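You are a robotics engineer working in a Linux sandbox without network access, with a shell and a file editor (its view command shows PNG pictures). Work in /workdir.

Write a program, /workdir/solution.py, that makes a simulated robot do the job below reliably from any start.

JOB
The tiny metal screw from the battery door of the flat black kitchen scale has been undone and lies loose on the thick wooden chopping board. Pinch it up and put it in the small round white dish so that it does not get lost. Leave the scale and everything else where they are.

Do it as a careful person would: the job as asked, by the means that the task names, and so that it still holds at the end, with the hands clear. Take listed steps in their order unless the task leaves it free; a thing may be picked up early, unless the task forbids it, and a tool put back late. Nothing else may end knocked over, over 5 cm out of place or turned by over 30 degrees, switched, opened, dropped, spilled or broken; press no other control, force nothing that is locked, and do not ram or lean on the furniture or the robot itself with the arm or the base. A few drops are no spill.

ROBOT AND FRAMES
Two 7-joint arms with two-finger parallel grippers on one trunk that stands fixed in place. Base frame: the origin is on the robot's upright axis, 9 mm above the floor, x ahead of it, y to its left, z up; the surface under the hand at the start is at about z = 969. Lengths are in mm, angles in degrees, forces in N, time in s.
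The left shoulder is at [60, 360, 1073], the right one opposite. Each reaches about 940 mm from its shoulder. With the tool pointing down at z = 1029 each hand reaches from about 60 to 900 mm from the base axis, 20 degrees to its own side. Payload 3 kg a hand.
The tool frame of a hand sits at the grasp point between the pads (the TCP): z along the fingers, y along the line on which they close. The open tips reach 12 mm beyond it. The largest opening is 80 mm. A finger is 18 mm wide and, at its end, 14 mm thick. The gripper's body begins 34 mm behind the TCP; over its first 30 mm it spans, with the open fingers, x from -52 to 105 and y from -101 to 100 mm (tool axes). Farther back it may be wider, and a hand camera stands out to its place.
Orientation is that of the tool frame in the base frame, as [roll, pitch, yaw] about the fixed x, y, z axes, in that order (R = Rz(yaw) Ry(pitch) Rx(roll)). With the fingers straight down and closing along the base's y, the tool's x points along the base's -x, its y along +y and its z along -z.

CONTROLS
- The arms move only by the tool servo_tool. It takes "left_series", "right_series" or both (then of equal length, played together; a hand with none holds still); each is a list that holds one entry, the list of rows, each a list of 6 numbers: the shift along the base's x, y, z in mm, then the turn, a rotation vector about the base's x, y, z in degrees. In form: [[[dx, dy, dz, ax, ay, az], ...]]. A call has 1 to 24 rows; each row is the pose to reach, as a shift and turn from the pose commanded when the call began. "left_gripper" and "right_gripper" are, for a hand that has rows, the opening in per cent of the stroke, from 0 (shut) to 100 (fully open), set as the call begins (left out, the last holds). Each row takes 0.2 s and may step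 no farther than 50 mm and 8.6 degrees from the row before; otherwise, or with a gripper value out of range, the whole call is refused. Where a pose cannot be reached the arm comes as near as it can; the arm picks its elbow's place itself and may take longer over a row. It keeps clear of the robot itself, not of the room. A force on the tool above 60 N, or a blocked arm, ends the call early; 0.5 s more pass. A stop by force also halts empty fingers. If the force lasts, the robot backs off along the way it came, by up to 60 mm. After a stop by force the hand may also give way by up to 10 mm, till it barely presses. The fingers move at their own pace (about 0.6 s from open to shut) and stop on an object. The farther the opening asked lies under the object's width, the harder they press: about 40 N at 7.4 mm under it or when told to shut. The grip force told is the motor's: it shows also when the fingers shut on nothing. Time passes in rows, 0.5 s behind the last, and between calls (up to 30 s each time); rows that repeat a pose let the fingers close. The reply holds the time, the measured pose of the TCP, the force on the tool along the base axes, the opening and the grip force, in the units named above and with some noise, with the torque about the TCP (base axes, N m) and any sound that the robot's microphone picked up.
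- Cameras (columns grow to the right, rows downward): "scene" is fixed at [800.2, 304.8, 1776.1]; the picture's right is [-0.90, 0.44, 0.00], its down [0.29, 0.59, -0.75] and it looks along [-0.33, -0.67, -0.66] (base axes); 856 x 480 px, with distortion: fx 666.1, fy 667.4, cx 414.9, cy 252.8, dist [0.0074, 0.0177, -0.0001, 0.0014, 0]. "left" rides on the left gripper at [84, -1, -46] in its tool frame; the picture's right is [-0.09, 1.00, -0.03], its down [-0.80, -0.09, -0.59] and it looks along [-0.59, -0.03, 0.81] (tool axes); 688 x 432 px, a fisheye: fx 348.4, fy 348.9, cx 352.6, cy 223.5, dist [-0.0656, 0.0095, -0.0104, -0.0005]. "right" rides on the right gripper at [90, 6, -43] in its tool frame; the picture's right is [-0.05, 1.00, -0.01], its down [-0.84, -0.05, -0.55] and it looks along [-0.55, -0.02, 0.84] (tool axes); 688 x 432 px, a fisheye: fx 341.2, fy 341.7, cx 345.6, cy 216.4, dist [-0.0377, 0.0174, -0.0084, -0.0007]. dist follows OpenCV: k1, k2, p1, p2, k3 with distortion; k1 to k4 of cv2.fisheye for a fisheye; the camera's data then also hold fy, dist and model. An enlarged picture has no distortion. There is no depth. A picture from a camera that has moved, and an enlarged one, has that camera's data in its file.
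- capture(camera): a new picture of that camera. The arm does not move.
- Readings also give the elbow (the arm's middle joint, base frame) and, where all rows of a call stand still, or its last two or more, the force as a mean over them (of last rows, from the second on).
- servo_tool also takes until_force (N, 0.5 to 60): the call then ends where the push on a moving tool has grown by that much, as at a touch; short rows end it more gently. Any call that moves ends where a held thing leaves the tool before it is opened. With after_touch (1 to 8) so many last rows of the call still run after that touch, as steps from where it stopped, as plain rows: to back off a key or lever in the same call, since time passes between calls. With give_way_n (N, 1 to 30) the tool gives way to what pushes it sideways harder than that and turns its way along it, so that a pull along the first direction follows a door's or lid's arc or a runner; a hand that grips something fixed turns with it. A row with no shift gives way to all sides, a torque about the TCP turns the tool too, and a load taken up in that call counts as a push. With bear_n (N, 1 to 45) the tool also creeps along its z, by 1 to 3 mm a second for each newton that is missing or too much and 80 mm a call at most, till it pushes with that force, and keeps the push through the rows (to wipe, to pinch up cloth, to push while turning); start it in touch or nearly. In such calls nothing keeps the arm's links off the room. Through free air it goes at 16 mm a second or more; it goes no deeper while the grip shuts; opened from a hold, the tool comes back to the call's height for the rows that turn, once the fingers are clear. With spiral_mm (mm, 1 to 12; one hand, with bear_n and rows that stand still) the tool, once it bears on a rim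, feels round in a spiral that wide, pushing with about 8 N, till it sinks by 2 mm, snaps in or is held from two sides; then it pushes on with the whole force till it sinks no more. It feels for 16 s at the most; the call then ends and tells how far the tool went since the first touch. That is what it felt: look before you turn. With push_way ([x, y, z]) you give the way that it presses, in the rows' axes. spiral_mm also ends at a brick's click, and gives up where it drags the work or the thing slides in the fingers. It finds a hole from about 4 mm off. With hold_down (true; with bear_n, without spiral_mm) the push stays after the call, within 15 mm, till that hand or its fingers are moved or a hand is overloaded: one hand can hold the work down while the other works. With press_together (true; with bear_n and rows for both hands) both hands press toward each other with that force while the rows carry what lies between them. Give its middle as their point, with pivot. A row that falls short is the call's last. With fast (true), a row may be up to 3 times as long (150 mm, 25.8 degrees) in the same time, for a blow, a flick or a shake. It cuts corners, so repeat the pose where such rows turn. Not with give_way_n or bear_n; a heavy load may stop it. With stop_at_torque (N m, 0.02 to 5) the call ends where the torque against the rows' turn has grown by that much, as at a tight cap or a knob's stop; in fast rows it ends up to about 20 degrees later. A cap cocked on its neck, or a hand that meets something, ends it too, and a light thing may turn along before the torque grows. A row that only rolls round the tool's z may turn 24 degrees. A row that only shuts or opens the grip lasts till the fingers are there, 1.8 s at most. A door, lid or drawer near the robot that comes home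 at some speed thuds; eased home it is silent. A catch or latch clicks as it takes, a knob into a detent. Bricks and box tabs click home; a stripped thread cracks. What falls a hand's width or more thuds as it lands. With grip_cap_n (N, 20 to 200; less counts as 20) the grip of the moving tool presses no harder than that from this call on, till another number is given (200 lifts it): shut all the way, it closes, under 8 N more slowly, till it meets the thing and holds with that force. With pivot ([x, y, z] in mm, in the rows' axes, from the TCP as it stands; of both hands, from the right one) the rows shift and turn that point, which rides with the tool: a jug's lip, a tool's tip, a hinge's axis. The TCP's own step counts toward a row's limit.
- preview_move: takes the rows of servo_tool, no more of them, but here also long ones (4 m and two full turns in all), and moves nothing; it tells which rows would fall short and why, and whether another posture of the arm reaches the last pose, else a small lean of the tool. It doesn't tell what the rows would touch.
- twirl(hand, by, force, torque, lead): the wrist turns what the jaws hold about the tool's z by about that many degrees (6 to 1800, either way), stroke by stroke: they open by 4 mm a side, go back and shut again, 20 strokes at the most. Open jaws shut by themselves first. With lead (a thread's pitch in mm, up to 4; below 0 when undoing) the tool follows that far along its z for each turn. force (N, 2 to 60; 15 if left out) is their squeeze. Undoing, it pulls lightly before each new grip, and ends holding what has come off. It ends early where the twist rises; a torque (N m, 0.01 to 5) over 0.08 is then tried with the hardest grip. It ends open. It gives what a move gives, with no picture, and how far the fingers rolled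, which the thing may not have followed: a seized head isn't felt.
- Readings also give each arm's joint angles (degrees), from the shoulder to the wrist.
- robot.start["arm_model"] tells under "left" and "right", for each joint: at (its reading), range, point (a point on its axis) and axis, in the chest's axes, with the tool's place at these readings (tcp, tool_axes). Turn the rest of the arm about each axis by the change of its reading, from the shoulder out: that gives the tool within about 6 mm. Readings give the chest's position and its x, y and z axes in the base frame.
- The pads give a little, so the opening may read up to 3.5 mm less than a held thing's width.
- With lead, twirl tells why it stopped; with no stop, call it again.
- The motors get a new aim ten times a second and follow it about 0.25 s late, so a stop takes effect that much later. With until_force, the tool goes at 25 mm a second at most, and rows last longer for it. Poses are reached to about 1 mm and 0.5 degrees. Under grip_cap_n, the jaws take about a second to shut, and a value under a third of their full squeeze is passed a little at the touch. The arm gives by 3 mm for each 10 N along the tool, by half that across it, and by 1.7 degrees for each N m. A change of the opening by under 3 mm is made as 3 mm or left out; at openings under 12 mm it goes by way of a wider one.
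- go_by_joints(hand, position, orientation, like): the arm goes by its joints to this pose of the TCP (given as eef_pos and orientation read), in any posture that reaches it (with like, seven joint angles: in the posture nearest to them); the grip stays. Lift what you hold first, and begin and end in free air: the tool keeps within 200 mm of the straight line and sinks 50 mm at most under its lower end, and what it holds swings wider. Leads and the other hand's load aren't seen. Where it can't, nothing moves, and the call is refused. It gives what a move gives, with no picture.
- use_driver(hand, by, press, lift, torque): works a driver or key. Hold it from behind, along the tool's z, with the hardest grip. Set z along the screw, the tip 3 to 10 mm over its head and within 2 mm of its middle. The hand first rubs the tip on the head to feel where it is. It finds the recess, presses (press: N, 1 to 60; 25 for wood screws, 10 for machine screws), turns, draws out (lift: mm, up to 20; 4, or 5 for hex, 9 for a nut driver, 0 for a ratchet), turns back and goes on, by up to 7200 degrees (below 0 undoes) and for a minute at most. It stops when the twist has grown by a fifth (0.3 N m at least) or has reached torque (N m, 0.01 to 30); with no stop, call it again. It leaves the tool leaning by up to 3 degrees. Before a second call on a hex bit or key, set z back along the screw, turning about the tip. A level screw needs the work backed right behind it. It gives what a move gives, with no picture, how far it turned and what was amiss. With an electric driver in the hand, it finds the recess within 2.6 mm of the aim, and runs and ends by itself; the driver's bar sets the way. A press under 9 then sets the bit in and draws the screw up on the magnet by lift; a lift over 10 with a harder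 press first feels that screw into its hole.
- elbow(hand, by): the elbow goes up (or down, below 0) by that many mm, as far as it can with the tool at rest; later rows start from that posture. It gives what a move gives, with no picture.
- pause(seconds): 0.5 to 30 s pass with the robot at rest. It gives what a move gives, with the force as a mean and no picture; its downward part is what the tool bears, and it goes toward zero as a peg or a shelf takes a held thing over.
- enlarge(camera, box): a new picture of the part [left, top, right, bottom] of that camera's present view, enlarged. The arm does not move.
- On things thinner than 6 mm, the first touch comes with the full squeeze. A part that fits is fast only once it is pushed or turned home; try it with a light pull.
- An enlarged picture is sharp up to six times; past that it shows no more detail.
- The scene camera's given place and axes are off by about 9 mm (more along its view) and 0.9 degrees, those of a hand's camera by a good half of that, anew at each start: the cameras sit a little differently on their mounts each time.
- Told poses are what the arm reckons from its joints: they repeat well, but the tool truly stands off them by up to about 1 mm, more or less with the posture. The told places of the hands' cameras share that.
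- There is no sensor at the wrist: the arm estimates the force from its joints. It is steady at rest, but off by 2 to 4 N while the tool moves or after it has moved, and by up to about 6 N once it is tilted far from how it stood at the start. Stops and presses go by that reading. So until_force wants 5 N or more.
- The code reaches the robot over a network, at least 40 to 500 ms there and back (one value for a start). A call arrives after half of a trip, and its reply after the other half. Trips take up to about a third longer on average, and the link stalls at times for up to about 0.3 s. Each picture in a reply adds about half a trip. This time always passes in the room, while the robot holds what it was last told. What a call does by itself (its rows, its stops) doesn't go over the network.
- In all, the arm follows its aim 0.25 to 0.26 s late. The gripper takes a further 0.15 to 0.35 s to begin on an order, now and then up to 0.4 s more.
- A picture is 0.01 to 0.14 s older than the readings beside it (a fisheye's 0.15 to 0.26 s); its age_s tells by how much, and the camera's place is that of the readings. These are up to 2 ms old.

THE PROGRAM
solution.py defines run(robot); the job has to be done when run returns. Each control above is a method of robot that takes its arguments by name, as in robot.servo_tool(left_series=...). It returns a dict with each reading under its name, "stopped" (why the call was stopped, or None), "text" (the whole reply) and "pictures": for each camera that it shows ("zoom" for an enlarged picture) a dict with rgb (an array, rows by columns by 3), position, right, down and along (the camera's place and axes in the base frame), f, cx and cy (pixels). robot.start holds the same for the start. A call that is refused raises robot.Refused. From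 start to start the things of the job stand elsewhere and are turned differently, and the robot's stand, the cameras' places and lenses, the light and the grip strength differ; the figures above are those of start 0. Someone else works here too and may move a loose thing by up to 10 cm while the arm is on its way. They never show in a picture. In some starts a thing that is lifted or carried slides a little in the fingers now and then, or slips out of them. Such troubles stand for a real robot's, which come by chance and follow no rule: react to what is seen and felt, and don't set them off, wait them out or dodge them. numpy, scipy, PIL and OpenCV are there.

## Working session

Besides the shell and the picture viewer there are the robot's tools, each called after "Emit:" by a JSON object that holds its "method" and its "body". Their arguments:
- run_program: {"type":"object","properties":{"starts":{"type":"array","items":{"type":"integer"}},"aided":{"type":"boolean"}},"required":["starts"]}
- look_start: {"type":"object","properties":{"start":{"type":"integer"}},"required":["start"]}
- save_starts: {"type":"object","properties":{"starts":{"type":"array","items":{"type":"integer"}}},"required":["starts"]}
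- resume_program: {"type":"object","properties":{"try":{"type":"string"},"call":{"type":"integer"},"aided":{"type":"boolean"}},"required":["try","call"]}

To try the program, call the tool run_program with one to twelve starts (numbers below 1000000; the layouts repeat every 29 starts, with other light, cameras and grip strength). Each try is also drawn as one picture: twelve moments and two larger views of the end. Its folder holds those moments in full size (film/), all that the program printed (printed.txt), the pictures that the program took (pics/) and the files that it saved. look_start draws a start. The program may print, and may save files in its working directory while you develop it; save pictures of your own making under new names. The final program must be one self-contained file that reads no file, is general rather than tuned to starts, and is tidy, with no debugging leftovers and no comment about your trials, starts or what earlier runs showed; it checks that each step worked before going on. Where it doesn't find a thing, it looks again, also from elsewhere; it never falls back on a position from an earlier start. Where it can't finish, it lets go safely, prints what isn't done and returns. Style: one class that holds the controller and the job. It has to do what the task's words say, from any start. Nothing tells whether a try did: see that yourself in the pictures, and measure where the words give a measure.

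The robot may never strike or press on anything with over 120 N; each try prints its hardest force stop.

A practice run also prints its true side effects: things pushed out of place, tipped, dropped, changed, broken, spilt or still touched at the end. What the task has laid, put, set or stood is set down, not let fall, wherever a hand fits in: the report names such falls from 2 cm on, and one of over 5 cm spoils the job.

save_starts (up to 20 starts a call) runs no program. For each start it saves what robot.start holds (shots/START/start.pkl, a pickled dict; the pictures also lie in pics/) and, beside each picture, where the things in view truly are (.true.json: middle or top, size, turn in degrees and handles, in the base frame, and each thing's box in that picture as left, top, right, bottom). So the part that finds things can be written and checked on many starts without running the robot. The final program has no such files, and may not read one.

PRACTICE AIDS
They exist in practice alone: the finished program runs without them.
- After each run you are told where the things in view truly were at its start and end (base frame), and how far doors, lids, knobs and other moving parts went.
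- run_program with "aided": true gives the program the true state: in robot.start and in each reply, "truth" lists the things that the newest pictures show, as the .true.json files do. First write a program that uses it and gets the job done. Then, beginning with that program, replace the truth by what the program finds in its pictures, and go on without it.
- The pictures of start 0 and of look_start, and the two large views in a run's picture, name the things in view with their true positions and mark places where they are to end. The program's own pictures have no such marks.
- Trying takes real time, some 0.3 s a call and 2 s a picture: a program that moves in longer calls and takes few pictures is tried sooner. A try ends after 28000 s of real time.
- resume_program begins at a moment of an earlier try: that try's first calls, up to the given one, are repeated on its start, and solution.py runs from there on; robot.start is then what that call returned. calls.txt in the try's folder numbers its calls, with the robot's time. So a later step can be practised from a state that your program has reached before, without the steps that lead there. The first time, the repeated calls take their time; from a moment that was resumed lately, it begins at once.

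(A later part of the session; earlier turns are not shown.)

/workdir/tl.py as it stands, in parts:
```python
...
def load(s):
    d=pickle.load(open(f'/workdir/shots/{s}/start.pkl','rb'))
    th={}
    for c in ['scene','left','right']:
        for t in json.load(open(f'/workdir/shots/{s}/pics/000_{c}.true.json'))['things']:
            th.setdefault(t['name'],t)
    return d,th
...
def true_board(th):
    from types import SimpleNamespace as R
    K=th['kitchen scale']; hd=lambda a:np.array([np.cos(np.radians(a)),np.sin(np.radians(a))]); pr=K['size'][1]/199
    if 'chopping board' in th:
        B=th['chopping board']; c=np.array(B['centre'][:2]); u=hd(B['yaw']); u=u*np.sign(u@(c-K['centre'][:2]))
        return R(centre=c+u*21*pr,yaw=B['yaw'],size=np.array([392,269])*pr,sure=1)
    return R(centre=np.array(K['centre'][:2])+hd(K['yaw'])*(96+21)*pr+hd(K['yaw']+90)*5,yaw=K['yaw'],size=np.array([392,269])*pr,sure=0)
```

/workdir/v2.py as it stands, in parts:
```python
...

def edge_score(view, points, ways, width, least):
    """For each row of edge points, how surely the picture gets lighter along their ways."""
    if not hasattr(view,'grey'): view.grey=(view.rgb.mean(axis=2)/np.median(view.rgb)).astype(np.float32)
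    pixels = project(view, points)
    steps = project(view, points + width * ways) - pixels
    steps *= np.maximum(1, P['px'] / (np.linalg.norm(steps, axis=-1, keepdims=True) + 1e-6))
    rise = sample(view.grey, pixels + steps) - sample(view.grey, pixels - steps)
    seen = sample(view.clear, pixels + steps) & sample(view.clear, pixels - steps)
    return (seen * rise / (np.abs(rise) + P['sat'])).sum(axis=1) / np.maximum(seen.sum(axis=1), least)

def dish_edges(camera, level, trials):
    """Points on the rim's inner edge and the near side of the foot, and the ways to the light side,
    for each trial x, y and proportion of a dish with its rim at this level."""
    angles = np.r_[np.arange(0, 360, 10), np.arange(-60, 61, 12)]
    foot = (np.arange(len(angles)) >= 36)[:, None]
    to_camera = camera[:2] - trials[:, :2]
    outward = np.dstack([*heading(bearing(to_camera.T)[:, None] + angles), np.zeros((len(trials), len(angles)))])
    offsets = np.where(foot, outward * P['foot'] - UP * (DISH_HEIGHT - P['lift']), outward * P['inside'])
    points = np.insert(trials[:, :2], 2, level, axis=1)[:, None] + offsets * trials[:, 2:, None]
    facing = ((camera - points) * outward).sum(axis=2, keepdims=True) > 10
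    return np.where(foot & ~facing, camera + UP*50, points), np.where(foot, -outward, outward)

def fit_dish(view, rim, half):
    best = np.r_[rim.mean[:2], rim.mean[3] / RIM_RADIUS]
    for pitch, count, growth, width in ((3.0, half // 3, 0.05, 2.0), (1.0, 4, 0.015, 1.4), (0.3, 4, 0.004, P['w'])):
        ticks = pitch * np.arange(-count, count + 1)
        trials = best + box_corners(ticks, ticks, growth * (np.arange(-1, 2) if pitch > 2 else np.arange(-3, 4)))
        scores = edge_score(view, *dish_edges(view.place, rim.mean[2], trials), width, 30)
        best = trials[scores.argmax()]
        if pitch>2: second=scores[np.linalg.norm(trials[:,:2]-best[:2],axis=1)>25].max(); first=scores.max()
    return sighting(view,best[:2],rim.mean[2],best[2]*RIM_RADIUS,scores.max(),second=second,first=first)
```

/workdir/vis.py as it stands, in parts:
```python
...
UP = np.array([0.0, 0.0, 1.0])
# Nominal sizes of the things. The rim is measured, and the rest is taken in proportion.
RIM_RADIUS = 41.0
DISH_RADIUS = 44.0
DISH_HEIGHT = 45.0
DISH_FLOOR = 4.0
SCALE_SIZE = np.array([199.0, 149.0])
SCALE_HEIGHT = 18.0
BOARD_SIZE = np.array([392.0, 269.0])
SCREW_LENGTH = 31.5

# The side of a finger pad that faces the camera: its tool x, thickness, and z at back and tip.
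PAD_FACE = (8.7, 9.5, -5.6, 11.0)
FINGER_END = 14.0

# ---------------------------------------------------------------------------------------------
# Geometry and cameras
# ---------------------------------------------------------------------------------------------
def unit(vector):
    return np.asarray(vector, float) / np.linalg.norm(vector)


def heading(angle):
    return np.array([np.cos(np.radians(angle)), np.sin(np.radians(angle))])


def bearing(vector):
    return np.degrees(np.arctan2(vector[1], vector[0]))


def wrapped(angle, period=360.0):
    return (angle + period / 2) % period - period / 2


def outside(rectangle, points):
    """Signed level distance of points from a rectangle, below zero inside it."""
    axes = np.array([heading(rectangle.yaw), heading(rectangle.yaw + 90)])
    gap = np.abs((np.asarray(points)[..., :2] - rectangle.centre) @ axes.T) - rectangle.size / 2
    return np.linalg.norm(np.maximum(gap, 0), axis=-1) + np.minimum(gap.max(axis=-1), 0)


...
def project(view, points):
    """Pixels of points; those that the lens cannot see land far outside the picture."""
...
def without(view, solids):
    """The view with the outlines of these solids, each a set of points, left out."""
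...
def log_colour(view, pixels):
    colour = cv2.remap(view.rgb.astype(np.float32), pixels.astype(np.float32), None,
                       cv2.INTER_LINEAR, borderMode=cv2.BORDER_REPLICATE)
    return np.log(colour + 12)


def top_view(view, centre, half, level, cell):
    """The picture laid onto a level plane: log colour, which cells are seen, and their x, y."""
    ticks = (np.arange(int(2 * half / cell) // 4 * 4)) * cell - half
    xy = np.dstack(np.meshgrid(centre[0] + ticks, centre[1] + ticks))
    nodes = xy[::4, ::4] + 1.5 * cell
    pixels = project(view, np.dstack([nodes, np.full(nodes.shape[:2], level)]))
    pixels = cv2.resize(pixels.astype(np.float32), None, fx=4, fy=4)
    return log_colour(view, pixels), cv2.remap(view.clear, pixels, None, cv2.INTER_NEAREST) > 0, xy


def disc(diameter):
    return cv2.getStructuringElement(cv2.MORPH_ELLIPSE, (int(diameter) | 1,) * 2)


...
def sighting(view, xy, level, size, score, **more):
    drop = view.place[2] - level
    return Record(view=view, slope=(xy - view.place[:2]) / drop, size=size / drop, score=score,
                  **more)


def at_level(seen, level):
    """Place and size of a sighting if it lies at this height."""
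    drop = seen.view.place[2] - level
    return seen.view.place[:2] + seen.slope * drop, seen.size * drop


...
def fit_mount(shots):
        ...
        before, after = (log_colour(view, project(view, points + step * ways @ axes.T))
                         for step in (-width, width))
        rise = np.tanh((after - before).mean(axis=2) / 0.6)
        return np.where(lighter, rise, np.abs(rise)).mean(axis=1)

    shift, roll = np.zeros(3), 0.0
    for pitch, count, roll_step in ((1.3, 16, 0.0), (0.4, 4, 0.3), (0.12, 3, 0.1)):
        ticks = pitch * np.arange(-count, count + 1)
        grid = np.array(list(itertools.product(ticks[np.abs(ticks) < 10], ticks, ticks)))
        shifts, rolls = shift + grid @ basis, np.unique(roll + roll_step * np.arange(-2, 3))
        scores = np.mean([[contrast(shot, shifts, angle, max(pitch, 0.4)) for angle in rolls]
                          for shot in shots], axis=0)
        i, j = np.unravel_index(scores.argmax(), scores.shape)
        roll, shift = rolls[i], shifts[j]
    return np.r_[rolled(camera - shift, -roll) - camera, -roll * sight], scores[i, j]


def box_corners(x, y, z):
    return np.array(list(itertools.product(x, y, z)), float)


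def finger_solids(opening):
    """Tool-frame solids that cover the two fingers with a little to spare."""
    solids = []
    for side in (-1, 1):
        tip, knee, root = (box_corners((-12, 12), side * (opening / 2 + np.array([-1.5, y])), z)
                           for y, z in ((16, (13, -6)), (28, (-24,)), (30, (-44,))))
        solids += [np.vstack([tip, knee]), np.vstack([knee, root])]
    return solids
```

View /workdir/v/a.png

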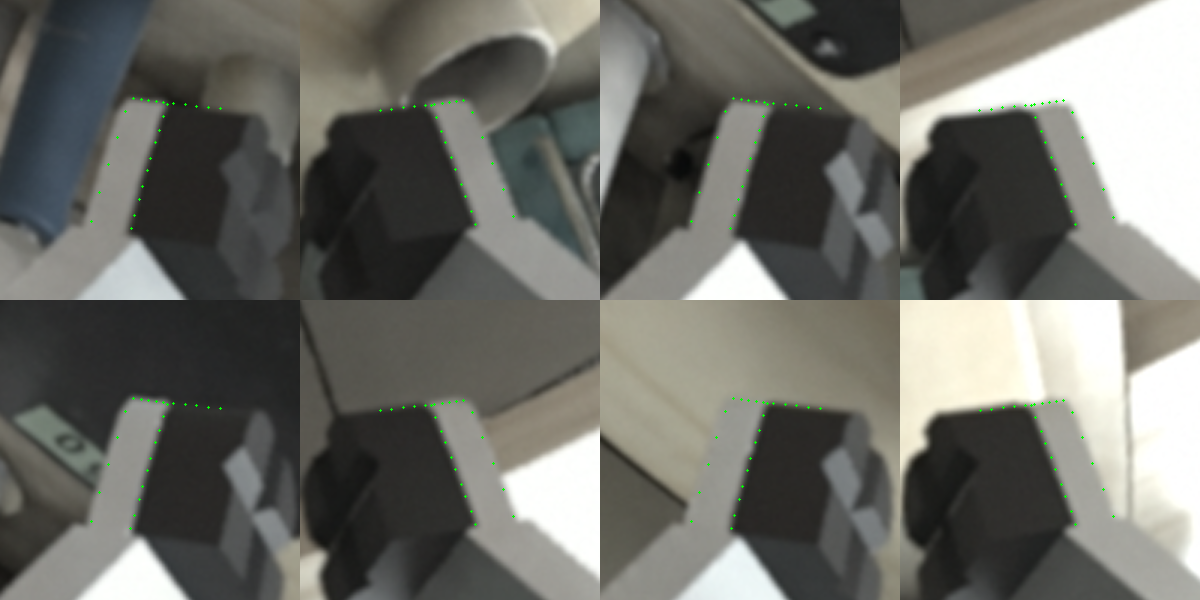

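```bash
cd /workdir && export OMP_NUM_THREADS=1 OPENBLAS_NUM_THREADS=1 && cp vis.py vis_v2.py && python - <<'E'
s=open('vis.py').read()
s=s.replace('''RIM_RADIUS = 41.0
DISH_RADIUS = 44.0
DISH_HEIGHT = 45.0
DISH_FLOOR = 4.0
''','''DISH_RADIUS, DISH_HEIGHT = 44.0, 45.0
RIM_RADIUS, MOUTH_RADIUS = 41.0, 39.2
FOOT_RADIUS, FOOT_HEIGHT = 41.9, 3.3
FLOOR_RADIUS, FLOOR_HEIGHT = 35.0, 4.0
''').replace("PAD_FACE = (8.7, 9.5, -5.6, 11.0)","PAD_FACE = (8.7, 9.5, -6.3, 10.3)")
# drop trailing helpers, re-add in place
s=s[:s.index("\n\ndef box_corners")]
s=s.replace('''def outside(rectangle''','''def lattice(*ticks):
    """All combinations of the given values, one to a row."""
    return np.stack(np.meshgrid(*ticks, indexing="ij"), -1).reshape(-1, len(ticks)).astype(float)


def circle(centre, radius, level):
    return np.insert(centre + radius * heading(np.arange(0, 360, 15)).T, 2, level, axis=1)


def outside(rectangle''')
s=s.replace("grid = np.array(list(itertools.product(ticks[np.abs(ticks) < 10], ticks, ticks)))","grid = lattice(ticks[np.abs(ticks) < 10], ticks, ticks)")
s=s.replace('''def top_view(''','''def is_clear(view, pixels):
    return cv2.remap(view.clear, pixels.astype(np.float32), None, cv2.INTER_NEAREST) > 0


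def top_view(''').replace("cv2.remap(view.clear, pixels, None, cv2.INTER_NEAREST) > 0, xy","is_clear(view, pixels), xy")
new='''def edge_score(view, points, ways, width, least):
    """For each row of edge points, how surely the picture gets lighter along their ways.

    A row of which fewer than `least` points are seen counts for less.
    """
    pixels = project(view, points)
    steps = project(view, points + width * ways) - pixels
    steps /= np.minimum(np.linalg.norm(steps, axis=-1, keepdims=True) + 1e-6, 1)
    before, after = (np.exp(log_colour(view, pixels + side * steps).mean(axis=2))
                     for side in (-1, 1))
    rise = (after - before) / (np.abs(after - before) + 0.1 * np.median(view.rgb))
    seen = is_clear(view, pixels - steps) & is_clear(view, pixels + steps)
    return (rise * seen).sum(axis=1) / np.maximum(seen.sum(axis=1), least)


def dish_edges(camera, level, trials):
    """Points on the dish's mouth and on the near side of its foot, and the ways to the light side.

    Each trial is the x, y and proportion of a dish that has its rim at this level.
    """
    angles = np.r_[np.arange(0, 360, 10), np.arange(-60, 61, 12)]
    on_foot = (np.arange(len(angles)) >= 36)[:, None]
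    angles = bearing((camera[:2] - trials[:, :2]).T)[:, None] + angles
    outward = np.dstack([*heading(angles), np.zeros(angles.shape)])
    offsets = np.where(on_foot, outward * FOOT_RADIUS - UP * (DISH_HEIGHT - FOOT_HEIGHT),
                       outward * MOUTH_RADIUS)
    points = np.insert(trials[:, :2], 2, level, axis=1)[:, None] + offsets * trials[:, 2:, None]
    hidden = on_foot & (((camera - points) * outward).sum(axis=2, keepdims=True) < 10)
    return points, np.where(on_foot, -outward, outward) * ~hidden


def fit_dish(view, rim, half):
    """A close sighting of the dish, sought within this distance of where its rim was."""
    best = np.r_[rim.mean[:2], rim.mean[3] / RIM_RADIUS]
    for pitch, count, growths, width in ((3.0, half // 3, np.linspace(-0.05, 0.05, 3), 2.0),
                                         (1.0, 5, np.linspace(-0.06, 0.06, 9), 1.4),
                                         (0.3, 4, np.linspace(-0.012, 0.012, 7), 0.9)):
        ticks = pitch * np.arange(-count, count + 1)
        trials = best + lattice(ticks, ticks, growths)
        scores = edge_score(view, *dish_edges(view.place, rim.mean[2], trials), width, 30)
        best = trials[scores.argmax()]
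    return sighting(view, best[:2], rim.mean[2], best[2] * RIM_RADIUS, scores.max())


def fit_scale(views, scale, level):
    """The scale's rectangle shifted to where the views show its dark top end."""
    axes = np.array([[*heading(scale.yaw), 0.0], [*heading(scale.yaw + 90), 0.0]])
    ends = lattice((-1, 1), np.linspace(-0.8, 0.8, 9))
    border = np.vstack([ends, ends[:, ::-1]])
    ticks = np.arange(-40.0, 41.0, 2.0)
    centres = lattice(scale.centre[0] + ticks, scale.centre[1] + ticks, [level])
    points = centres[:, None] + (border * scale.size / 2) @ axes
    scores = sum(edge_score(view, points, np.trunc(border) @ axes, width, len(border))
                 for view in views for width in (3.0, 8.0))
    return Record(centre=centres[scores.argmax(), :2], yaw=scale.yaw, size=scale.size)


# ---------------------------------------------------------------------------------------------
# Finding the screw, in top views with cells of 1 mm
# ---------------------------------------------------------------------------------------------

def box_mean(layer, along, across, length, width):
    """The mean of a layer over a box that lies at this offset from each cell."""
    means = cv2.blur(layer, (int(length) | 1, int(width) | 1))
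    return np.roll(means, (-round(across), -round(along)), (0, 1))


def find_bars(layer, xy, rate, least):
    """The places and yaws at which the rating of a bar peaks above a limit, the best first."""
    size = layer.shape[::-1]
    yaws, scores = np.arange(0.0, 180.0, 7.5), []
    for yaw in yaws:
        turn = cv2.getRotationMatrix2D((size[0] / 2, size[1] / 2), yaw, 1.0)
        rating = rate(cv2.warpAffine(layer, turn, size, borderMode=cv2.BORDER_REFLECT))
        scores.append(cv2.warpAffine(rating, cv2.invertAffineTransform(turn), size))
    score, yaw = np.max(scores, axis=0), yaws[np.argmax(scores, axis=0)]
    peaks = np.argwhere((score > least) & (score == cv2.dilate(score, disc(20))))
    return sorted((Record(xy=xy[i, j], yaw=yaw[i, j], score=score[i, j]) for i, j in peaks),
                  key=lambda bar: -bar.score)


def oddness(colour, seen):
    """How much each cell stands out from the surface round it, from 0 to 1."""
    layers = np.dstack([colour.mean(axis=2), 1.5 * (colour[..., 0] - colour[..., 2])])
    layers = cv2.GaussianBlur(layers, (0, 0), 0.7)
    coarse = cv2.resize(layers, None, fx=0.25, fy=0.25, interpolation=cv2.INTER_AREA)
    odd = np.linalg.norm(layers - cv2.resize(cv2.medianBlur(coarse, 5), None, fx=4, fy=4), axis=2)
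    grain = np.clip(5 * np.percentile(odd[seen], 30), 0.04, 0.12)
    return np.where(seen, odd ** 2 / (odd ** 2 + grain ** 2), 0.2).astype(np.float32)


def find_screws(view, centre, radius, level, length):
    """Bars of the screw's length that stand out from a plain surface, the best first."""
    def rate(odd):
        thirds = [box_mean(odd, k * length / 3, 0, length / 3, 3) for k in (-1, 0, 1)]
        around = [box_mean(odd, side * (length / 2 + 10), 0, 10, 6) for side in (-1, 1)]
        around += [box_mean(odd, 0, side * 11, length + 8, 7) for side in (-1, 1)]
        return (0.5 * (box_mean(odd, 0, 0, length, 5) + np.min(thirds, axis=0))
                - 0.6 * (np.max(around, axis=0) + np.mean(around, axis=0)))

    colour, seen, xy = top_view(view, centre, radius + length, level, 1.0)
    if not seen.any():
        return []
    return [bar for bar in find_bars(oddness(colour, seen), xy, rate, 0.2)
            if np.linalg.norm(bar.xy - centre) < radius]


def straightened(view, screw, level, length):
    """The screw with its middle line and yaw taken from the sharp edges of its shank."""
    colour, seen, xy = top_view(view, screw.xy, length / 2 + 4, level, 0.5)
    colour = cv2.GaussianBlur(colour, (0, 0), 1.2)
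    slope = cv2.Scharr(colour, -1, 1, 0) + 1j * cv2.Scharr(colour, -1, 0, 1)
    edges = -(slope ** 2).sum(axis=2) * np.exp(-2j * np.radians(screw.yaw))
    along, across = ((xy - screw.xy) @ heading(screw.yaw + turn) for turn in (0, 90))
    edges *= seen & (np.abs(along) < length / 2 - 6) & (np.abs(across) < 5.5)
    weight = np.maximum(edges.real, 1e-12)
    return Record(xy=screw.xy + heading(screw.yaw + 90) * np.average(across, weights=weight),
                  yaw=screw.yaw + np.clip(np.angle(edges.sum(), deg=True) / 2, -15, 15),
                  score=screw.score)


def shows_screw_inside(view, rim):
    """Whether the floor of the dish, as far as its mouth shows it, has a light bar on it."""
    def rate(grey):
        return np.min([box_mean(grey, along, 0, 9, 1) - box_mean(grey, along, side * 3, 9, 1)
                       for along in (-7, 0, 7) for side in (-1, 1)], axis=0)

    centre, top, proportion = rim.mean[:2], rim.mean[2], rim.mean[3] / RIM_RADIUS
    level = top - (DISH_HEIGHT - FLOOR_HEIGHT) * proportion + SCREW_AXIS
    mouth = circle(centre, MOUTH_RADIUS * proportion - 2, top)
    colour, seen, xy = top_view(view, centre, DISH_RADIUS, level, 1.0)
    seen &= ~top_view(without(view, [mouth]), centre, DISH_RADIUS, level, 1.0)[1]
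    seen &= np.linalg.norm(xy - centre, axis=2) < FLOOR_RADIUS * proportion
    grey = np.where(seen, colour.mean(axis=2), np.float32(np.nan))
    return find_bars(grey, xy, lambda layer: np.nan_to_num(rate(layer)), 0.0)


'''
mark='''# ---------------------------------------------------------------------------------------------
# Setting a hand camera'''
s=s.replace(mark,new+mark)
s=s.replace("SCREW_LENGTH = 31.5\n","SCREW_LENGTH = 31.5\nSCREW_AXIS = 2.5\n")
s+='''

def finger_solids(opening):
    """Tool-frame solids that cover the two fingers with a little to spare."""
    solids = []
    for side in (-1, 1):
        tip, knee, root = (lattice((-12, 12), side * (opening / 2 + np.array([-1.5, y])), z)
                           for y, z in ((16, (12, -6)), (28, (-24,)), (30, (-44,))))
        solids += [np.vstack([tip, knee]), np.vstack([knee, root])]
    return solids
'''
open('vis.py','w').write(s)
E
python ds.py
cat > t8.py <<'E'
import pickle,numpy as np,cv2,time,sys
from vis import *; from tl import true_board; from mont import mont
from multiprocessing import Pool
cv2.setNumThreads(1)
np.set_printoptions(precision=2,suppress=True,linewidth=150)
all_=pickle.load(open('ds.pkl','rb'))
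ds=[d for d in all_ if d['tag'] in('gate','zoom','survey','hover')]
def f(i):
    d=ds[i]
    th=d['th']; D=np.array(th['ramekin']['centre']); zb,zr=th['ramekin']['foot_top_z']; v=d['view']; S=np.array(th['screw']['centre']); K=th['kitchen scale']
    pr=K['size'][1]/199; k=Record(centre=np.array(K['centre'][:2]),yaw=K['yaw']+90,size=SCALE_SIZE*pr); B=true_board(th)
    g=fit_dish(v,Record(mean=np.r_[D[:2]+7.3,zr,41*pr*1.02]),60); xy,sz=at_level(g,zr); u=unit(D[:2]-v.place[:2]); e=xy-D[:2]; de=[g.score,e@u,e@[-u[1],u[0]],sz/41/pr]
    t=time.time()
    r=find_screws(without(v,[np.vstack([circle(D[:2],44*pr+2,z) for z in(zb,zr)])]),B.centre,230,zb+2.5,31.5*pr)
    r=[c for c in r if outside(B,c.xy)<0 and outside(k,c.xy)>0]
    t=time.time()-t; u=unit(S[:2]-v.place[:2])
    good=[c for c in r if np.linalg.norm(c.xy-S[:2])<18]; bad=[c for c in r if np.linalg.norm(c.xy-S[:2])>=18]
    for c in bad:
        if c.score>.42: print(d['run'][9:],d['tag'],round(c.score,2),'edge',round(outside(B,c.xy)),'scale',round(outside(k,c.xy)),'dish',round(np.linalg.norm(c.xy-D[:2])),'cam',round(np.linalg.norm(c.xy-v.place[:2])))
    c=straightened(v,good[0],zb+2.5,31.5*pr); e=c.xy-S[:2]
    return [c.score,max([b.score for b in bad if outside(B,b.xy)<-20],default=0),e@u,e@[-u[1],u[0]],wrapped(c.yaw-th['screw']['yaw']-90,180),t]+de
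with Pool(2) as p: out=np.array(p.map(f,range(len(ds))))
tags=np.array([d['tag'] for d in ds]); ims=[]
for k in dict.fromkeys(tags):
    a=out[tags==k]; print(k,len(a),'wrong',(a[:,0]<a[:,1]).sum()); print(np.nanpercentile(a,[0,50,100],axis=0))
for tag in ('after2','after','overdish','hover','survey','zoom'):
    o=[]
    for d in all_:
        if d['tag']==tag:
            th=d['th']; r=shows_screw_inside(d['view'],Record(mean=np.r_[th['ramekin']['centre'][:2],th['ramekin']['foot_top_z'][1],41*th['kitchen scale']['size'][1]/199])); o.append(r[0].score if r else 0)
    print(tag,np.round(np.array(o)*1000))
E
python t8.py
```

```text
start3 zoom 0.47 edge -87 scale 155 dish 52 cam 192
start3 zoom 0.45 edge -38 scale 158 dish 67 cam 241
start3 zoom 0.44 edge -1 scale 129 dish 210 cam 14
start3 zoom 0.43 edge 0 scale 79 dish 214 cam 66
start3 zoom 0.43 edge 0 scale 98 dish 211 cam 46
start3 zoom 0.42 edge -1 scale 146 dish 213 cam 12
start3 zoom 0.42 edge 0 scale 42 dish 241 cam 146
start3 survey 0.44 edge -2 scale 72 dish 213 cam 74
start3 survey 0.43 edge -4 scale 252 dish 200 cam 132
start3 survey 0.43 edge -2 scale 112 dish 209 cam 35
start3 hover 0.49 edge -1 scale 255 dish 155 cam 266
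start3 hover 0.48 edge 0 scale 63 dish 218 cam 6
start16 gate 0.61 edge -5 scale 194 dish 127 cam 596
start16 zoom 0.5 edge -97 scale 158 dish 52 cam 456
start16 zoom 0.5 edge -4 scale 187 dish 123 cam 595
start16 hover 0.47 edge -29 scale 3 dish 145 cam 178
start2 gate 0.56 edge -1 scale 224 dish 204 cam 418
start2 gate 0.5 edge 0 scale 222 dish 159 cam 434
start2 zoom 0.53 edge -76 scale 4 dish 205 cam 260
start2 zoom 0.51 edge -103 scale 4 dish 173 cam 313
start2 zoom 0.47 edge -53 scale 4 dish 165 cam 355
start2 zoom 0.47 edge -85 scale 4 dish 168 cam 328
start2 zoom 0.46 edge -71 scale 5 dish 166 cam 340
start2 zoom 0.45 edge -3 scale 219 dish 164 cam 428
start2 zoom 0.45 edge -124 scale 5 dish 180 cam 298
start2 survey 0.6 edge -53 scale 153 dish 86 cam 173
start2 survey 0.53 edge -95 scale 104 dish 49 cam 109
start2 survey 0.51 edge -42 scale 168 dish 100 cam 191
start2 survey 0.5 edge -2 scale 126 dish 112 cam 114
start2 survey 0.49 edge -4 scale 218 dish 108 cam 188
start2 survey 0.46 edge -2 scale 149 dish 113 cam 133
start2 survey 0.46 edge -36 scale 186 dish 111 cam 206
start2 survey 0.45 edge -2 scale 163 dish 115 cam 146
start2 survey 0.44 edge -23 scale 5 dish 181 cam 160
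start2 hover 0.42 edge 0 scale 37 dish 205 cam 110
start23 zoom 0.58 edge -19 scale 10 dish 267 cam 501
start23 zoom 0.48 edge -78 scale 154 dish 84 cam 375
start23 zoom 0.46 edge -62 scale 170 dish 88 cam 383
start23 survey 0.59 edge 0 scale 191 dish 148 cam 394
start23 survey 0.51 edge -47 scale 186 dish 103 cam 345
start23 survey 0.47 edge -68 scale 165 dish 56 cam 214
start23 survey 0.43 edge -49 scale 184 dish 54 cam 258
start23 hover 0.48 edge -7 scale 228 dish 153 cam 164
start23 hover 0.46 edge -13 scale 16 dish 209 cam 292
start24 gate 0.52 edge -68 scale 3 dish 141 cam 353
start24 gate 0.47 edge -5 scale 250 dish 175 cam 631
start24 gate 0.47 edge -125 scale 6 dish 151 cam 395
start24 gate 0.46 edge -2 scale 253 dish 193 cam 645
start24 gate 0.45 edge -92 scale 6 dish 140 cam 372
start24 gate 0.44 edge -82 scale 5 dish 198 cam 456
start24 gate 0.44 edge -101 scale 6 dish 185 cam 442
start24 gate 0.43 edge -143 scale 6 dish 161 cam 409
start4 hover 0.53 edge -19 scale 13 dish 160 cam 274
start4 hover 0.48 edge -1 scale 96 dish 176 cam 33
start4 hover 0.44 edge -2 scale 202 dish 191 cam 144
start5 gate 0.47 edge -49 scale 47 dish 55 cam 476
start5 gate 0.46 edge -2 scale 253 dish 177 cam 620
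start5 zoom 0.56 edge -69 scale 9 dish 143 cam 354
start5 zoom 0.43 edge -98 scale 12 dish 116 cam 369
start5 survey 0.59 edge -55 scale 8 dish 227 cam 101
start5 survey 0.54 edge -41 scale 2 dish 247 cam 95
start5 survey 0.48 edge -1 scale 177 dish 219 cam 274
start5 survey 0.46 edge -76 scale 11 dish 210 cam 99
start5 survey 0.42 edge -19 scale 13 dish 168 cam 199
start5 hover 0.43 edge 0 scale 48 dish 143 cam 245
start6 gate 0.44 edge -5 scale 214 dish 139 cam 609
start6 zoom 0.68 edge -60 scale 7 dish 148 cam 334
start6 zoom 0.57 edge -77 scale 9 dish 133 cam 344
start6 zoom 0.54 edge -111 scale 9 dish 91 cam 384
start6 zoom 0.52 edge -17 scale 12 dish 217 cam 384
start6 zoom 0.52 edge -124 scale 9 dish 100 cam 372
start6 zoom 0.5 edge -92 scale 9 dish 84 cam 397
start6 zoom 0.49 edge -51 scale 9 dish 83 cam 426
start6 zoom 0.49 edge -35 scale 61 dish 45 cam 474
start6 zoom 0.42 edge -13 scale 212 dish 132 cam 600
start6 survey 0.54 edge -36 scale 1 dish 189 cam 44
start6 survey 0.53 edge -2 scale 35 dish 204 cam 86
start6 survey 0.52 edge -97 scale 4 dish 90 cam 112
start6 survey 0.51 edge -3 scale 61 dish 184 cam 130
start6 survey 0.49 edge -65 scale 2 dish 147 cam 65
start6 survey 0.49 edge -4 scale 17 dish 236 cam 192
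start6 survey 0.48 edge -67 scale 4 dish 86 cam 138
start6 survey 0.48 edge -2 scale 38 dish 196 cam 100
start6 survey 0.47 edge -52 scale 4 dish 87 cam 151
start6 survey 0.46 edge -14 scale 15 dish 118 cam 180
start6 survey 0.45 edge -117 scale 2 dish 110 cam 82
start6 survey 0.44 edge -83 scale 4 dish 132 cam 69
start6 survey 0.44 edge -102 scale 3 dish 119 cam 75
start6 survey 0.44 edge -3 scale 78 dish 181 cam 147
start9 hover 0.45 edge -30 scale 0 dish 191 cam 296
start9 hover 0.51 edge 0 scale 82 dish 153 cam 71
start9 hover 0.49 edge 0 scale 103 dish 142 cam 93
start9 hover 0.45 edge -1 scale 163 dish 132 cam 155
start1 gate 0.52 edge -57 scale 2 dish 204 cam 268
start1 gate 0.51 edge -80 scale 7 dish 188 cam 283
start1 gate 0.48 edge -97 scale 6 dish 164 cam 331
start1 gate 0.46 edge -72 scale 6 dish 164 cam 349
start1 gate 0.45 edge -95 scale 7 dish 180 cam 291
start1 gate 0.45 edge -114 scale 7 dish 173 cam 301
start1 gate 0.45 edge -121 scale 7 dish 166 cam 316
start1 gate 0.45 edge -52 scale 136 dish 48 cam 461
start1 zoom 0.63 edge -54 scale 3 dish 205 cam 268
start1 zoom 0.53 edge -78 scale 8 dish 188 cam 282
start1 zoom 0.5 edge -97 scale 8 dish 179 cam 292
start1 zoom 0.49 edge -80 scale 8 dish 162 cam 344
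start1 zoom 0.49 edge -118 scale 9 dish 170 cam 304
start1 zoom 0.48 edge -40 scale 7 dish 169 cam 372
start1 zoom 0.48 edge -126 scale 8 dish 166 cam 314
start1 zoom 0.44 edge -11 scale 221 dish 67 cam 499
start1 survey 0.58 edge -5 scale 150 dish 153 cam 228
start1 survey 0.48 edge -4 scale 215 dish 111 cam 221
start1 survey 0.42 edge -15 scale 15 dish 233 cam 168
start1 hover 0.54 edge 0 scale 215 dish 113 cam 195
start1 hover 0.45 edge -29 scale 1 dish 212 cam 234
start11 gate 0.58 edge -56 scale 1 dish 173 cam 310
start11 gate 0.5 edge -82 scale 9 dish 167 cam 333
start11 gate 0.49 edge -4 scale 212 dish 62 cam 476
start11 gate 0.48 edge -126 scale 8 dish 181 cam 363
start11 gate 0.46 edge -103 scale 9 dish 172 cam 346
start11 gate 0.44 edge -73 scale 8 dish 208 cam 403
start11 gate 0.43 edge -99 scale 7 dish 194 cam 383
start11 gate 0.43 edge -48 scale 7 dish 225 cam 421
start11 zoom 0.64 edge -54 scale 4 dish 170 cam 311
start11 zoom 0.64 edge -64 scale 9 dish 164 cam 322
start11 zoom 0.54 edge -83 scale 11 dish 165 cam 335
start11 zoom 0.48 edge -119 scale 11 dish 175 cam 359
start11 zoom 0.48 edge -115 scale 11 dish 183 cam 373
start11 zoom 0.45 edge -1 scale 213 dish 64 cam 476
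start11 zoom 0.44 edge -95 scale 11 dish 194 cam 388
start11 zoom 0.43 edge -3 scale 175 dish 196 cam 567
start11 survey 0.47 edge -5 scale 221 dish 115 cam 275
start11 survey 0.47 edge -12 scale 18 dish 258 cam 259
start11 survey 0.45 edge -7 scale 219 dish 132 cam 286
start11 survey 0.43 edge -5 scale 72 dish 222 cam 272
start11 survey 0.42 edge -5 scale 123 dish 203 cam 288
start11 hover 0.52 edge -1 scale 7 dish 318 cam 228
start11 hover 0.48 edge 0 scale 88 dish 107 cam 11
start11 hover 0.48 edge -25 scale 5 dish 256 cam 258
start3 gate 0.45 edge -1 scale 41 dish 265 cam 190
start3 gate 0.44 edge -32 scale 1 dish 126 cam 286
start18 zoom 0.55 edge -53 scale 3 dish 114 cam 277
start18 survey 0.42 edge 0 scale 38 dish 266 cam 30
start18 survey 0.42 edge -130 scale 7 dish 158 cam 135
start18 hover 0.44 edge -7 scale 224 dish 182 cam 225
start19 zoom 0.61 edge -58 scale 1 dish 161 cam 336
start19 zoom 0.45 edge -92 scale 8 dish 163 cam 366
start19 zoom 0.44 edge -115 scale 8 dish 173 cam 383
start19 zoom 0.43 edge -125 scale 8 dish 183 cam 399
start19 survey 0.44 edge -14 scale 14 dish 281 cam 303
start19 hover 0.43 edge -22 scale 6 dish 262 cam 250
start19 hover 0.6 edge -34 scale 5 dish 183 cam 94
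start19 hover 0.42 edge -32 scale 7 dish 208 cam 111
start24 zoom 0.66 edge -60 scale 0 dish 143 cam 346
start24 zoom 0.5 edge -94 scale 9 dish 188 cam 449
start24 zoom 0.48 edge -133 scale 9 dish 152 cam 402
start24 zoom 0.48 edge -116 scale 8 dish 173 cam 432
start24 zoom 0.46 edge -137 scale 9 dish 161 cam 416
start24 zoom 0.44 edge -11 scale 135 dish 213 cam 593
start24 zoom 0.44 edge -11 scale 118 dish 215 cam 581
start24 survey 0.65 edge -93 scale 96 dish 67 cam 166
start24 survey 0.63 edge -84 scale 108 dish 72 cam 169
start24 survey 0.61 edge -80 scale 120 dish 75 cam 175
start24 survey 0.58 edge -80 scale 140 dish 77 cam 192
start24 survey 0.5 edge -47 scale 209 dish 89 cam 285
start24 survey 0.48 edge -92 scale 0 dish 136 cam 121
start24 survey 0.47 edge -127 scale 1 dish 120 cam 190
start24 survey 0.46 edge -26 scale 7 dish 158 cam 290
start24 survey 0.46 edge -103 scale 1 dish 131 cam 132
start24 survey 0.46 edge -114 scale 1 dish 127 cam 142
start24 survey 0.45 edge -90 scale 166 dish 78 cam 220
start24 survey 0.45 edge -16 scale 240 dish 119 cam 311
start24 survey 0.44 edge -48 scale 2 dish 146 cam 268
start24 survey 0.43 edge -66 scale 1 dish 137 cam 250
start24 hover 0.44 edge -6 scale 250 dish 129 cam 261
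start26 gate 0.51 edge -5 scale 33 dish 222 cam 494
start26 gate 0.46 edge -2 scale 219 dish 152 cam 395
start26 gate 0.46 edge 0 scale 221 dish 127 cam 362
start26 gate 0.46 edge -4 scale 218 dish 183 cam 433
start26 gate 0.45 edge -1 scale 220 dish 108 cam 333
start26 gate 0.45 edge -1 scale 221 dish 94 cam 241
start26 zoom 0.65 edge -16 scale 104 dish 45 cam 252
start26 zoom 0.59 edge -1 scale 220 dish 152 cam 395
start26 zoom 0.57 edge -2 scale 220 dish 129 cam 366
start26 zoom 0.56 edge -2 scale 220 dish 141 cam 381
start26 zoom 0.54 edge -2 scale 220 dish 109 cam 336
start26 zoom 0.53 edge -1 scale 220 dish 167 cam 413
start26 zoom 0.52 edge -5 scale 216 dish 190 cam 442
start26 zoom 0.49 edge -2 scale 219 dish 88 cam 269
start26 zoom 0.47 edge -1 scale 221 dish 91 cam 256
start26 zoom 0.46 edge -1 scale 221 dish 94 cam 242
start26 zoom 0.42 edge -6 scale 149 dish 46 cam 231
start26 survey 0.43 edge -4 scale 218 dish 88 cam 170
start26 hover 0.56 edge -13 scale 33 dish 150 cam 267
start26 hover 0.53 edge -11 scale 211 dish 118 cam 271
start26 hover 0.45 edge -22 scale 6 dish 169 cam 269
start26 hover 0.44 edge -7 scale 214 dish 77 cam 186
start26 hover 0.44 edge -6 scale 3 dish 292 cam 243
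start26 hover 0.42 edge -111 scale 99 dish 45 cam 131
start6 hover 0.62 edge -33 scale 4 dish 184 cam 126
start6 hover 0.59 edge -28 scale 9 dish 199 cam 139
start6 hover 0.54 edge -4 scale 32 dish 215 cam 158
start6 hover 0.48 edge -8 scale 123 dish 178 cam 170
start6 hover 0.47 edge -7 scale 69 dish 178 cam 148
start6 hover 0.45 edge -7 scale 103 dish 176 cam 160
start6 hover 0.44 edge -7 scale 35 dish 190 cam 144
start6 hover 0.42 edge -4 scale 221 dish 195 cam 222
start8 gate 0.44 edge -3 scale 220 dish 124 cam 486
start8 zoom 0.69 edge -90 scale 105 dish 54 cam 415
start8 zoom 0.66 edge -132 scale 105 dish 55 cam 437
start8 zoom 0.63 edge -68 scale 2 dish 158 cam 316
start8 zoom 0.55 edge -90 scale 5 dish 151 cam 332
start8 zoom 0.53 edge -136 scale 115 dish 53 cam 454
start8 zoom 0.51 edge -82 scale 4 dish 175 cam 409
start8 zoom 0.5 edge -131 scale 5 dish 155 cam 373
start8 zoom 0.49 edge -49 scale 4 dish 194 cam 435
start8 zoom 0.49 edge -139 scale 5 dish 153 cam 364
start8 zoom 0.48 edge -124 scale 5 dish 150 cam 354
start8 zoom 0.45 edge -108 scale 4 dish 163 cam 389
start8 zoom 0.44 edge 0 scale 221 dish 127 cam 486
start8 survey 0.45 edge -140 scale 0 dish 158 cam 122
start8 survey 0.44 edge -6 scale 90 dish 180 cam 273
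start8 hover 0.47 edge -10 scale 61 dish 189 cam 299
start8 hover 0.46 edge 0 scale 251 dish 99 cam 231
start8 hover 0.45 edge -89 scale 110 dish 50 cam 117
start8 hover 0.42 edge -23 scale 9 dish 222 cam 300
start8 hover 0.49 edge -1 scale 87 dish 186 cam 248
start8 hover 0.47 edge -125 scale 0 dish 155 cam 74
start8 hover 0.46 edge -108 scale 0 dish 167 cam 123
start8 hover 0.44 edge -125 scale 0 dish 161 cam 106
start9 zoom 0.53 edge -26 scale 5 dish 260 cam 542
start9 zoom 0.47 edge -2 scale 232 dish 150 cam 520
start9 zoom 0.46 edge -1 scale 233 dish 55 cam 331
start9 zoom 0.45 edge -9 scale 225 dish 160 cam 530
start9 survey 0.54 edge -15 scale 153 dish 168 cam 350
gate 15 wrong 0
[[  0.43   0.26  -8.46  -5.47 -21.     0.2    0.56 -12.94  -5.01   0.92]
 [  0.78   0.4   -2.75  -1.45  -0.08   0.23   0.68  -4.45   0.45   0.97]
 [  0.83   0.58   3.35   4.75   4.13   0.3    0.74   0.98   3.39   1.  ]]
zoom 15 wrong 0
[[  0.6    0.36  -9.65  -4.06  -3.46   0.2    0.61 -10.53  -4.86   0.98]
 [  0.76   0.55  -2.58  -0.18   0.21   0.22   0.72  -2.54   0.58   1.  ]
 [  0.83   0.69   3.05   6.13   2.22   0.33   0.8    2.72   4.08   1.01]]
survey 15 wrong 0
[[  0.6    0.    -5.24  -1.85  -7.12   0.2    0.52 -19.58 -11.13   0.93]
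 [  0.76   0.38  -1.04  -0.37   0.77   0.22   0.64  -2.23   0.94   0.99]
 [  0.85   0.65   2.8    2.13   5.26   0.27   0.74  10.43  24.72   1.02]]
hover 20 wrong 0
[[ 0.63  0.22 -4.45 -3.64 -4.19  0.2   0.27 -6.06 -0.94  0.96]
 [ 0.77  0.42 -1.28 -1.15  0.46  0.22  0.64 -1.36  0.69  0.99]
 [ 0.87  0.62  3.19  1.13  4.91  0.24  0.75  1.24  3.94  1.01]]
after2 [0 0 0 0 0 0 0 0 0 0 0]
after [0 0 0 0 0 0 0 0 0 0 0]
overdish [0 0 0 0 0 0 0 0 0 0 0 0 0 0 0 0]
hover [0 0 0 0 0 0 0 0 0 0 0 0 0 0 0 0 0 0 0 0]
survey [0 0 0 0 0 0 0 0 0 0 0 0 0 0 0]
zoom [0 0 0 0 0 0 0 0 0 0 0 0 0 0 0]
```

```bash
cd /workdir && export OMP_NUM_THREADS=1 OPENBLAS_NUM_THREADS=1 && python - <<'E'
s=open('vis.py').read()
a=s.index("def oddness"); b=s.index("def straightened")
s=s[:a]+'''def oddness(colour, seen):
    """How much each cell stands out from the surface round it, from 0 to 1."""
    levels = (cv2.GaussianBlur(colour, (0, 0), 0.7) - 2.45) * 80
    odd = (levels - cv2.medianBlur(levels.round().astype(np.uint8), 17)) / 80
    odd = np.hypot(odd.mean(axis=2), 1.5 * (odd[..., 0] - odd[..., 2]))
    grain = np.clip(5 * np.percentile(odd[seen], 30), 0.04, 0.12)
    return odd ** 2 / (odd ** 2 + grain ** 2)


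def find_screws(view, centre, radius, level, length):
    """Bars of the screw's length that stand out from a plain surface, the best first."""
    def rate(layers):
        odd, own, grey = cv2.split(layers)
        thirds = [box_mean(own, k * length / 3, 0, length / 3, 3) for k in (-1, 0, 1)]
        around = [box_mean(odd + own, side * (length / 2 + 10), 0, 10, 5) / 2 for side in (-1, 1)]
        around += [box_mean(own, 0, side * 11, length + 8, 7) for side in (-1, 1)]
        step = np.abs(box_mean(grey, 0, 7, length, 3) - box_mean(grey, 0, -7, length, 3))
        return (0.5 * (box_mean(own, 0, 0, length, 5) + np.min(thirds, axis=0))
                - 0.6 * (np.max(around, axis=0) + np.mean(around, axis=0))
                - 0.6 * np.maximum(step - 0.15, 0))

    colour, seen, xy = top_view(view, centre, radius + length, level, 1.0)
    if not seen.any():
        return []
    odd = oddness(colour, seen)
    layers = np.dstack([odd, np.where(seen, odd, 0.2), colour.mean(axis=2)]).astype(np.float32)
    return [bar for bar in find_bars(layers, xy, rate, 0.2)
            if np.linalg.norm(bar.xy - centre) < radius]


'''+s[b:]
s=s.replace("size = layer.shape[::-1]","size = layer.shape[1::-1]")
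a=s.index("def shows_screw_inside"); b=s.index("# ------",a)
s=s[:a]+'''def shows_screw_inside(view, rim):
    """Whether the floor of the dish, as far as its mouth shows it, has a light bar on it."""
    def rate(layers):
        grey, floor = cv2.split(layers)
        rises = [box_mean(grey, along, 0, 7, 1) - box_mean(grey, along, side * 3, 7, 1)
                 for along in (-7, 0, 7) for side in (-1, 1)]
        return np.min(rises, axis=0) * (box_mean(floor, 0, 0, 21, 7) > 0.98)

    centre, top, proportion = rim.mean[:2], rim.mean[2], rim.mean[3] / RIM_RADIUS
    level = top - (DISH_HEIGHT - FLOOR_HEIGHT) * proportion + SCREW_AXIS
    mouth = circle(centre, MOUTH_RADIUS * proportion - 2, top)
    colour, seen, xy = top_view(view, centre, DISH_RADIUS, level, 1.0)
    seen &= ~top_view(without(view, [mouth]), centre, DISH_RADIUS, level, 1.0)[1]
    seen &= np.linalg.norm(xy - centre, axis=2) < FLOOR_RADIUS * proportion
    layers = np.dstack([colour.mean(axis=2), seen]).astype(np.float32)
    return find_bars(layers, xy, rate, 0.0)


'''+s[b:]
open('vis.py','w').write(s)
s=open('t8.py').read()
s=s.replace("c.score>.42","c.score>.45")
open('t8.py','w').write(s)
E
python t8.py | tail -52
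```

```text
start26 zoom 0.62 edge -15 scale 105 dish 45 cam 251
start4 zoom 0.5 edge -19 scale 14 dish 217 cam 525
start8 gate 0.51 edge -3 scale 221 dish 125 cam 487
start8 zoom 0.62 edge -132 scale 105 dish 55 cam 437
start8 zoom 0.59 edge -91 scale 105 dish 53 cam 415
start8 zoom 0.57 edge -135 scale 116 dish 53 cam 455
start8 zoom 0.49 edge -2 scale 217 dish 124 cam 482
start8 survey 0.69 edge -1 scale 62 dish 199 cam 268
start8 survey 0.45 edge -1 scale 188 dish 114 cam 195
start8 hover 0.63 edge -2 scale 124 dish 173 cam 265
start8 hover 0.62 edge -2 scale 114 dish 176 cam 260
start8 hover 0.6 edge -2 scale 144 dish 170 cam 276
start8 hover 0.55 edge -2 scale 176 dish 171 cam 295
start1 survey 0.56 edge -2 scale 231 dish 159 cam 283
start1 survey 0.49 edge -4 scale 145 dish 155 cam 226
start11 gate 0.46 edge -4 scale 212 dish 62 cam 476
start11 survey 0.54 edge -1 scale 163 dish 54 cam 152
start2 survey 0.51 edge -42 scale 173 dish 102 cam 195
start2 survey 0.51 edge -27 scale 195 dish 114 cam 213
start2 survey 0.48 edge -98 scale 101 dish 48 cam 105
start2 hover 0.49 edge -21 scale 7 dish 205 cam 253
start23 survey 0.51 edge -47 scale 186 dish 103 cam 345
start23 hover 0.52 edge -13 scale 16 dish 209 cam 292
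start5 zoom 0.52 edge -18 scale 14 dish 178 cam 411
start5 zoom 0.47 edge -1 scale 255 dish 177 cam 625
start5 zoom 0.45 edge -18 scale 14 dish 154 cam 427
start5 survey 0.51 edge -12 scale 20 dish 270 cam 185
start5 survey 0.46 edge 0 scale 43 dish 285 cam 114
start5 hover 0.51 edge -3 scale 81 dish 109 cam 251
start6 survey 0.48 edge -14 scale 15 dish 190 cam 176
gate 15 wrong 0
[[  0.38   0.28  -8.46  -5.47 -15.14   0.28   0.56 -12.94  -5.01   0.92]
 [  0.76   0.37  -2.34  -1.47  -0.08   0.32   0.68  -4.45   0.45   0.97]
 [  0.84   0.42   3.35   4.75   4.33   0.36   0.74   0.98   3.39   1.  ]]
zoom 15 wrong 0
[[  0.67   0.26  -9.73  -6.01  -2.31   0.28   0.61 -10.53  -4.86   0.98]
 [  0.76   0.37  -2.58  -0.61  -0.04   0.31   0.72  -2.54   0.58   1.  ]
 [  0.83   0.62   3.05   6.13   2.87   0.35   0.8    2.72   4.08   1.01]]
survey 15 wrong 1
[[  0.48   0.    -4.33  -2.77 -10.65   0.28   0.52 -19.58 -11.13   0.93]
 [  0.75   0.33  -1.04  -0.37   0.77   0.32   0.64  -2.23   0.94   0.99]
 [  0.84   0.65   1.8    2.13   5.26   0.34   0.74  10.43  24.72   1.02]]
hover 20 wrong 0
[[ 0.53  0.   -4.59 -3.48 -4.19  0.28  0.27 -6.06 -0.94  0.96]
 [ 0.77  0.25 -0.99 -0.94  0.56  0.3   0.64 -1.36  0.69  0.99]
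 [ 0.88  0.49  2.33  1.13  4.91  0.35  0.75  1.24  3.94  1.01]]
after2 [426. 403. 327. 369. 300. 328. 385. 171. 408. 322. 270.]
after [137. 356. 307. 199. 197. 157. 226.  17. 337.   0. 182.]
overdish [19. 13. 18. 57.  0. 41. 32. 11. 55. 50. 52. 57.  0. 34.  0. 41.]
hover [ 0.  2.  0. 11.  0.  0.  0. 10.  4.  5.  7.  0.  0.  0.  0. 12.  0.  0.  0.  0.]
survey [ 0.  0.  0.  6.  0.  3. 46.  0.  0.  0.  0.  0.  0.  0.  0.]
zoom [ 0. 16. 21.  8. 12.  0.  6. 15.  9.  7. 11.  9.  0.  0. 12.]
```

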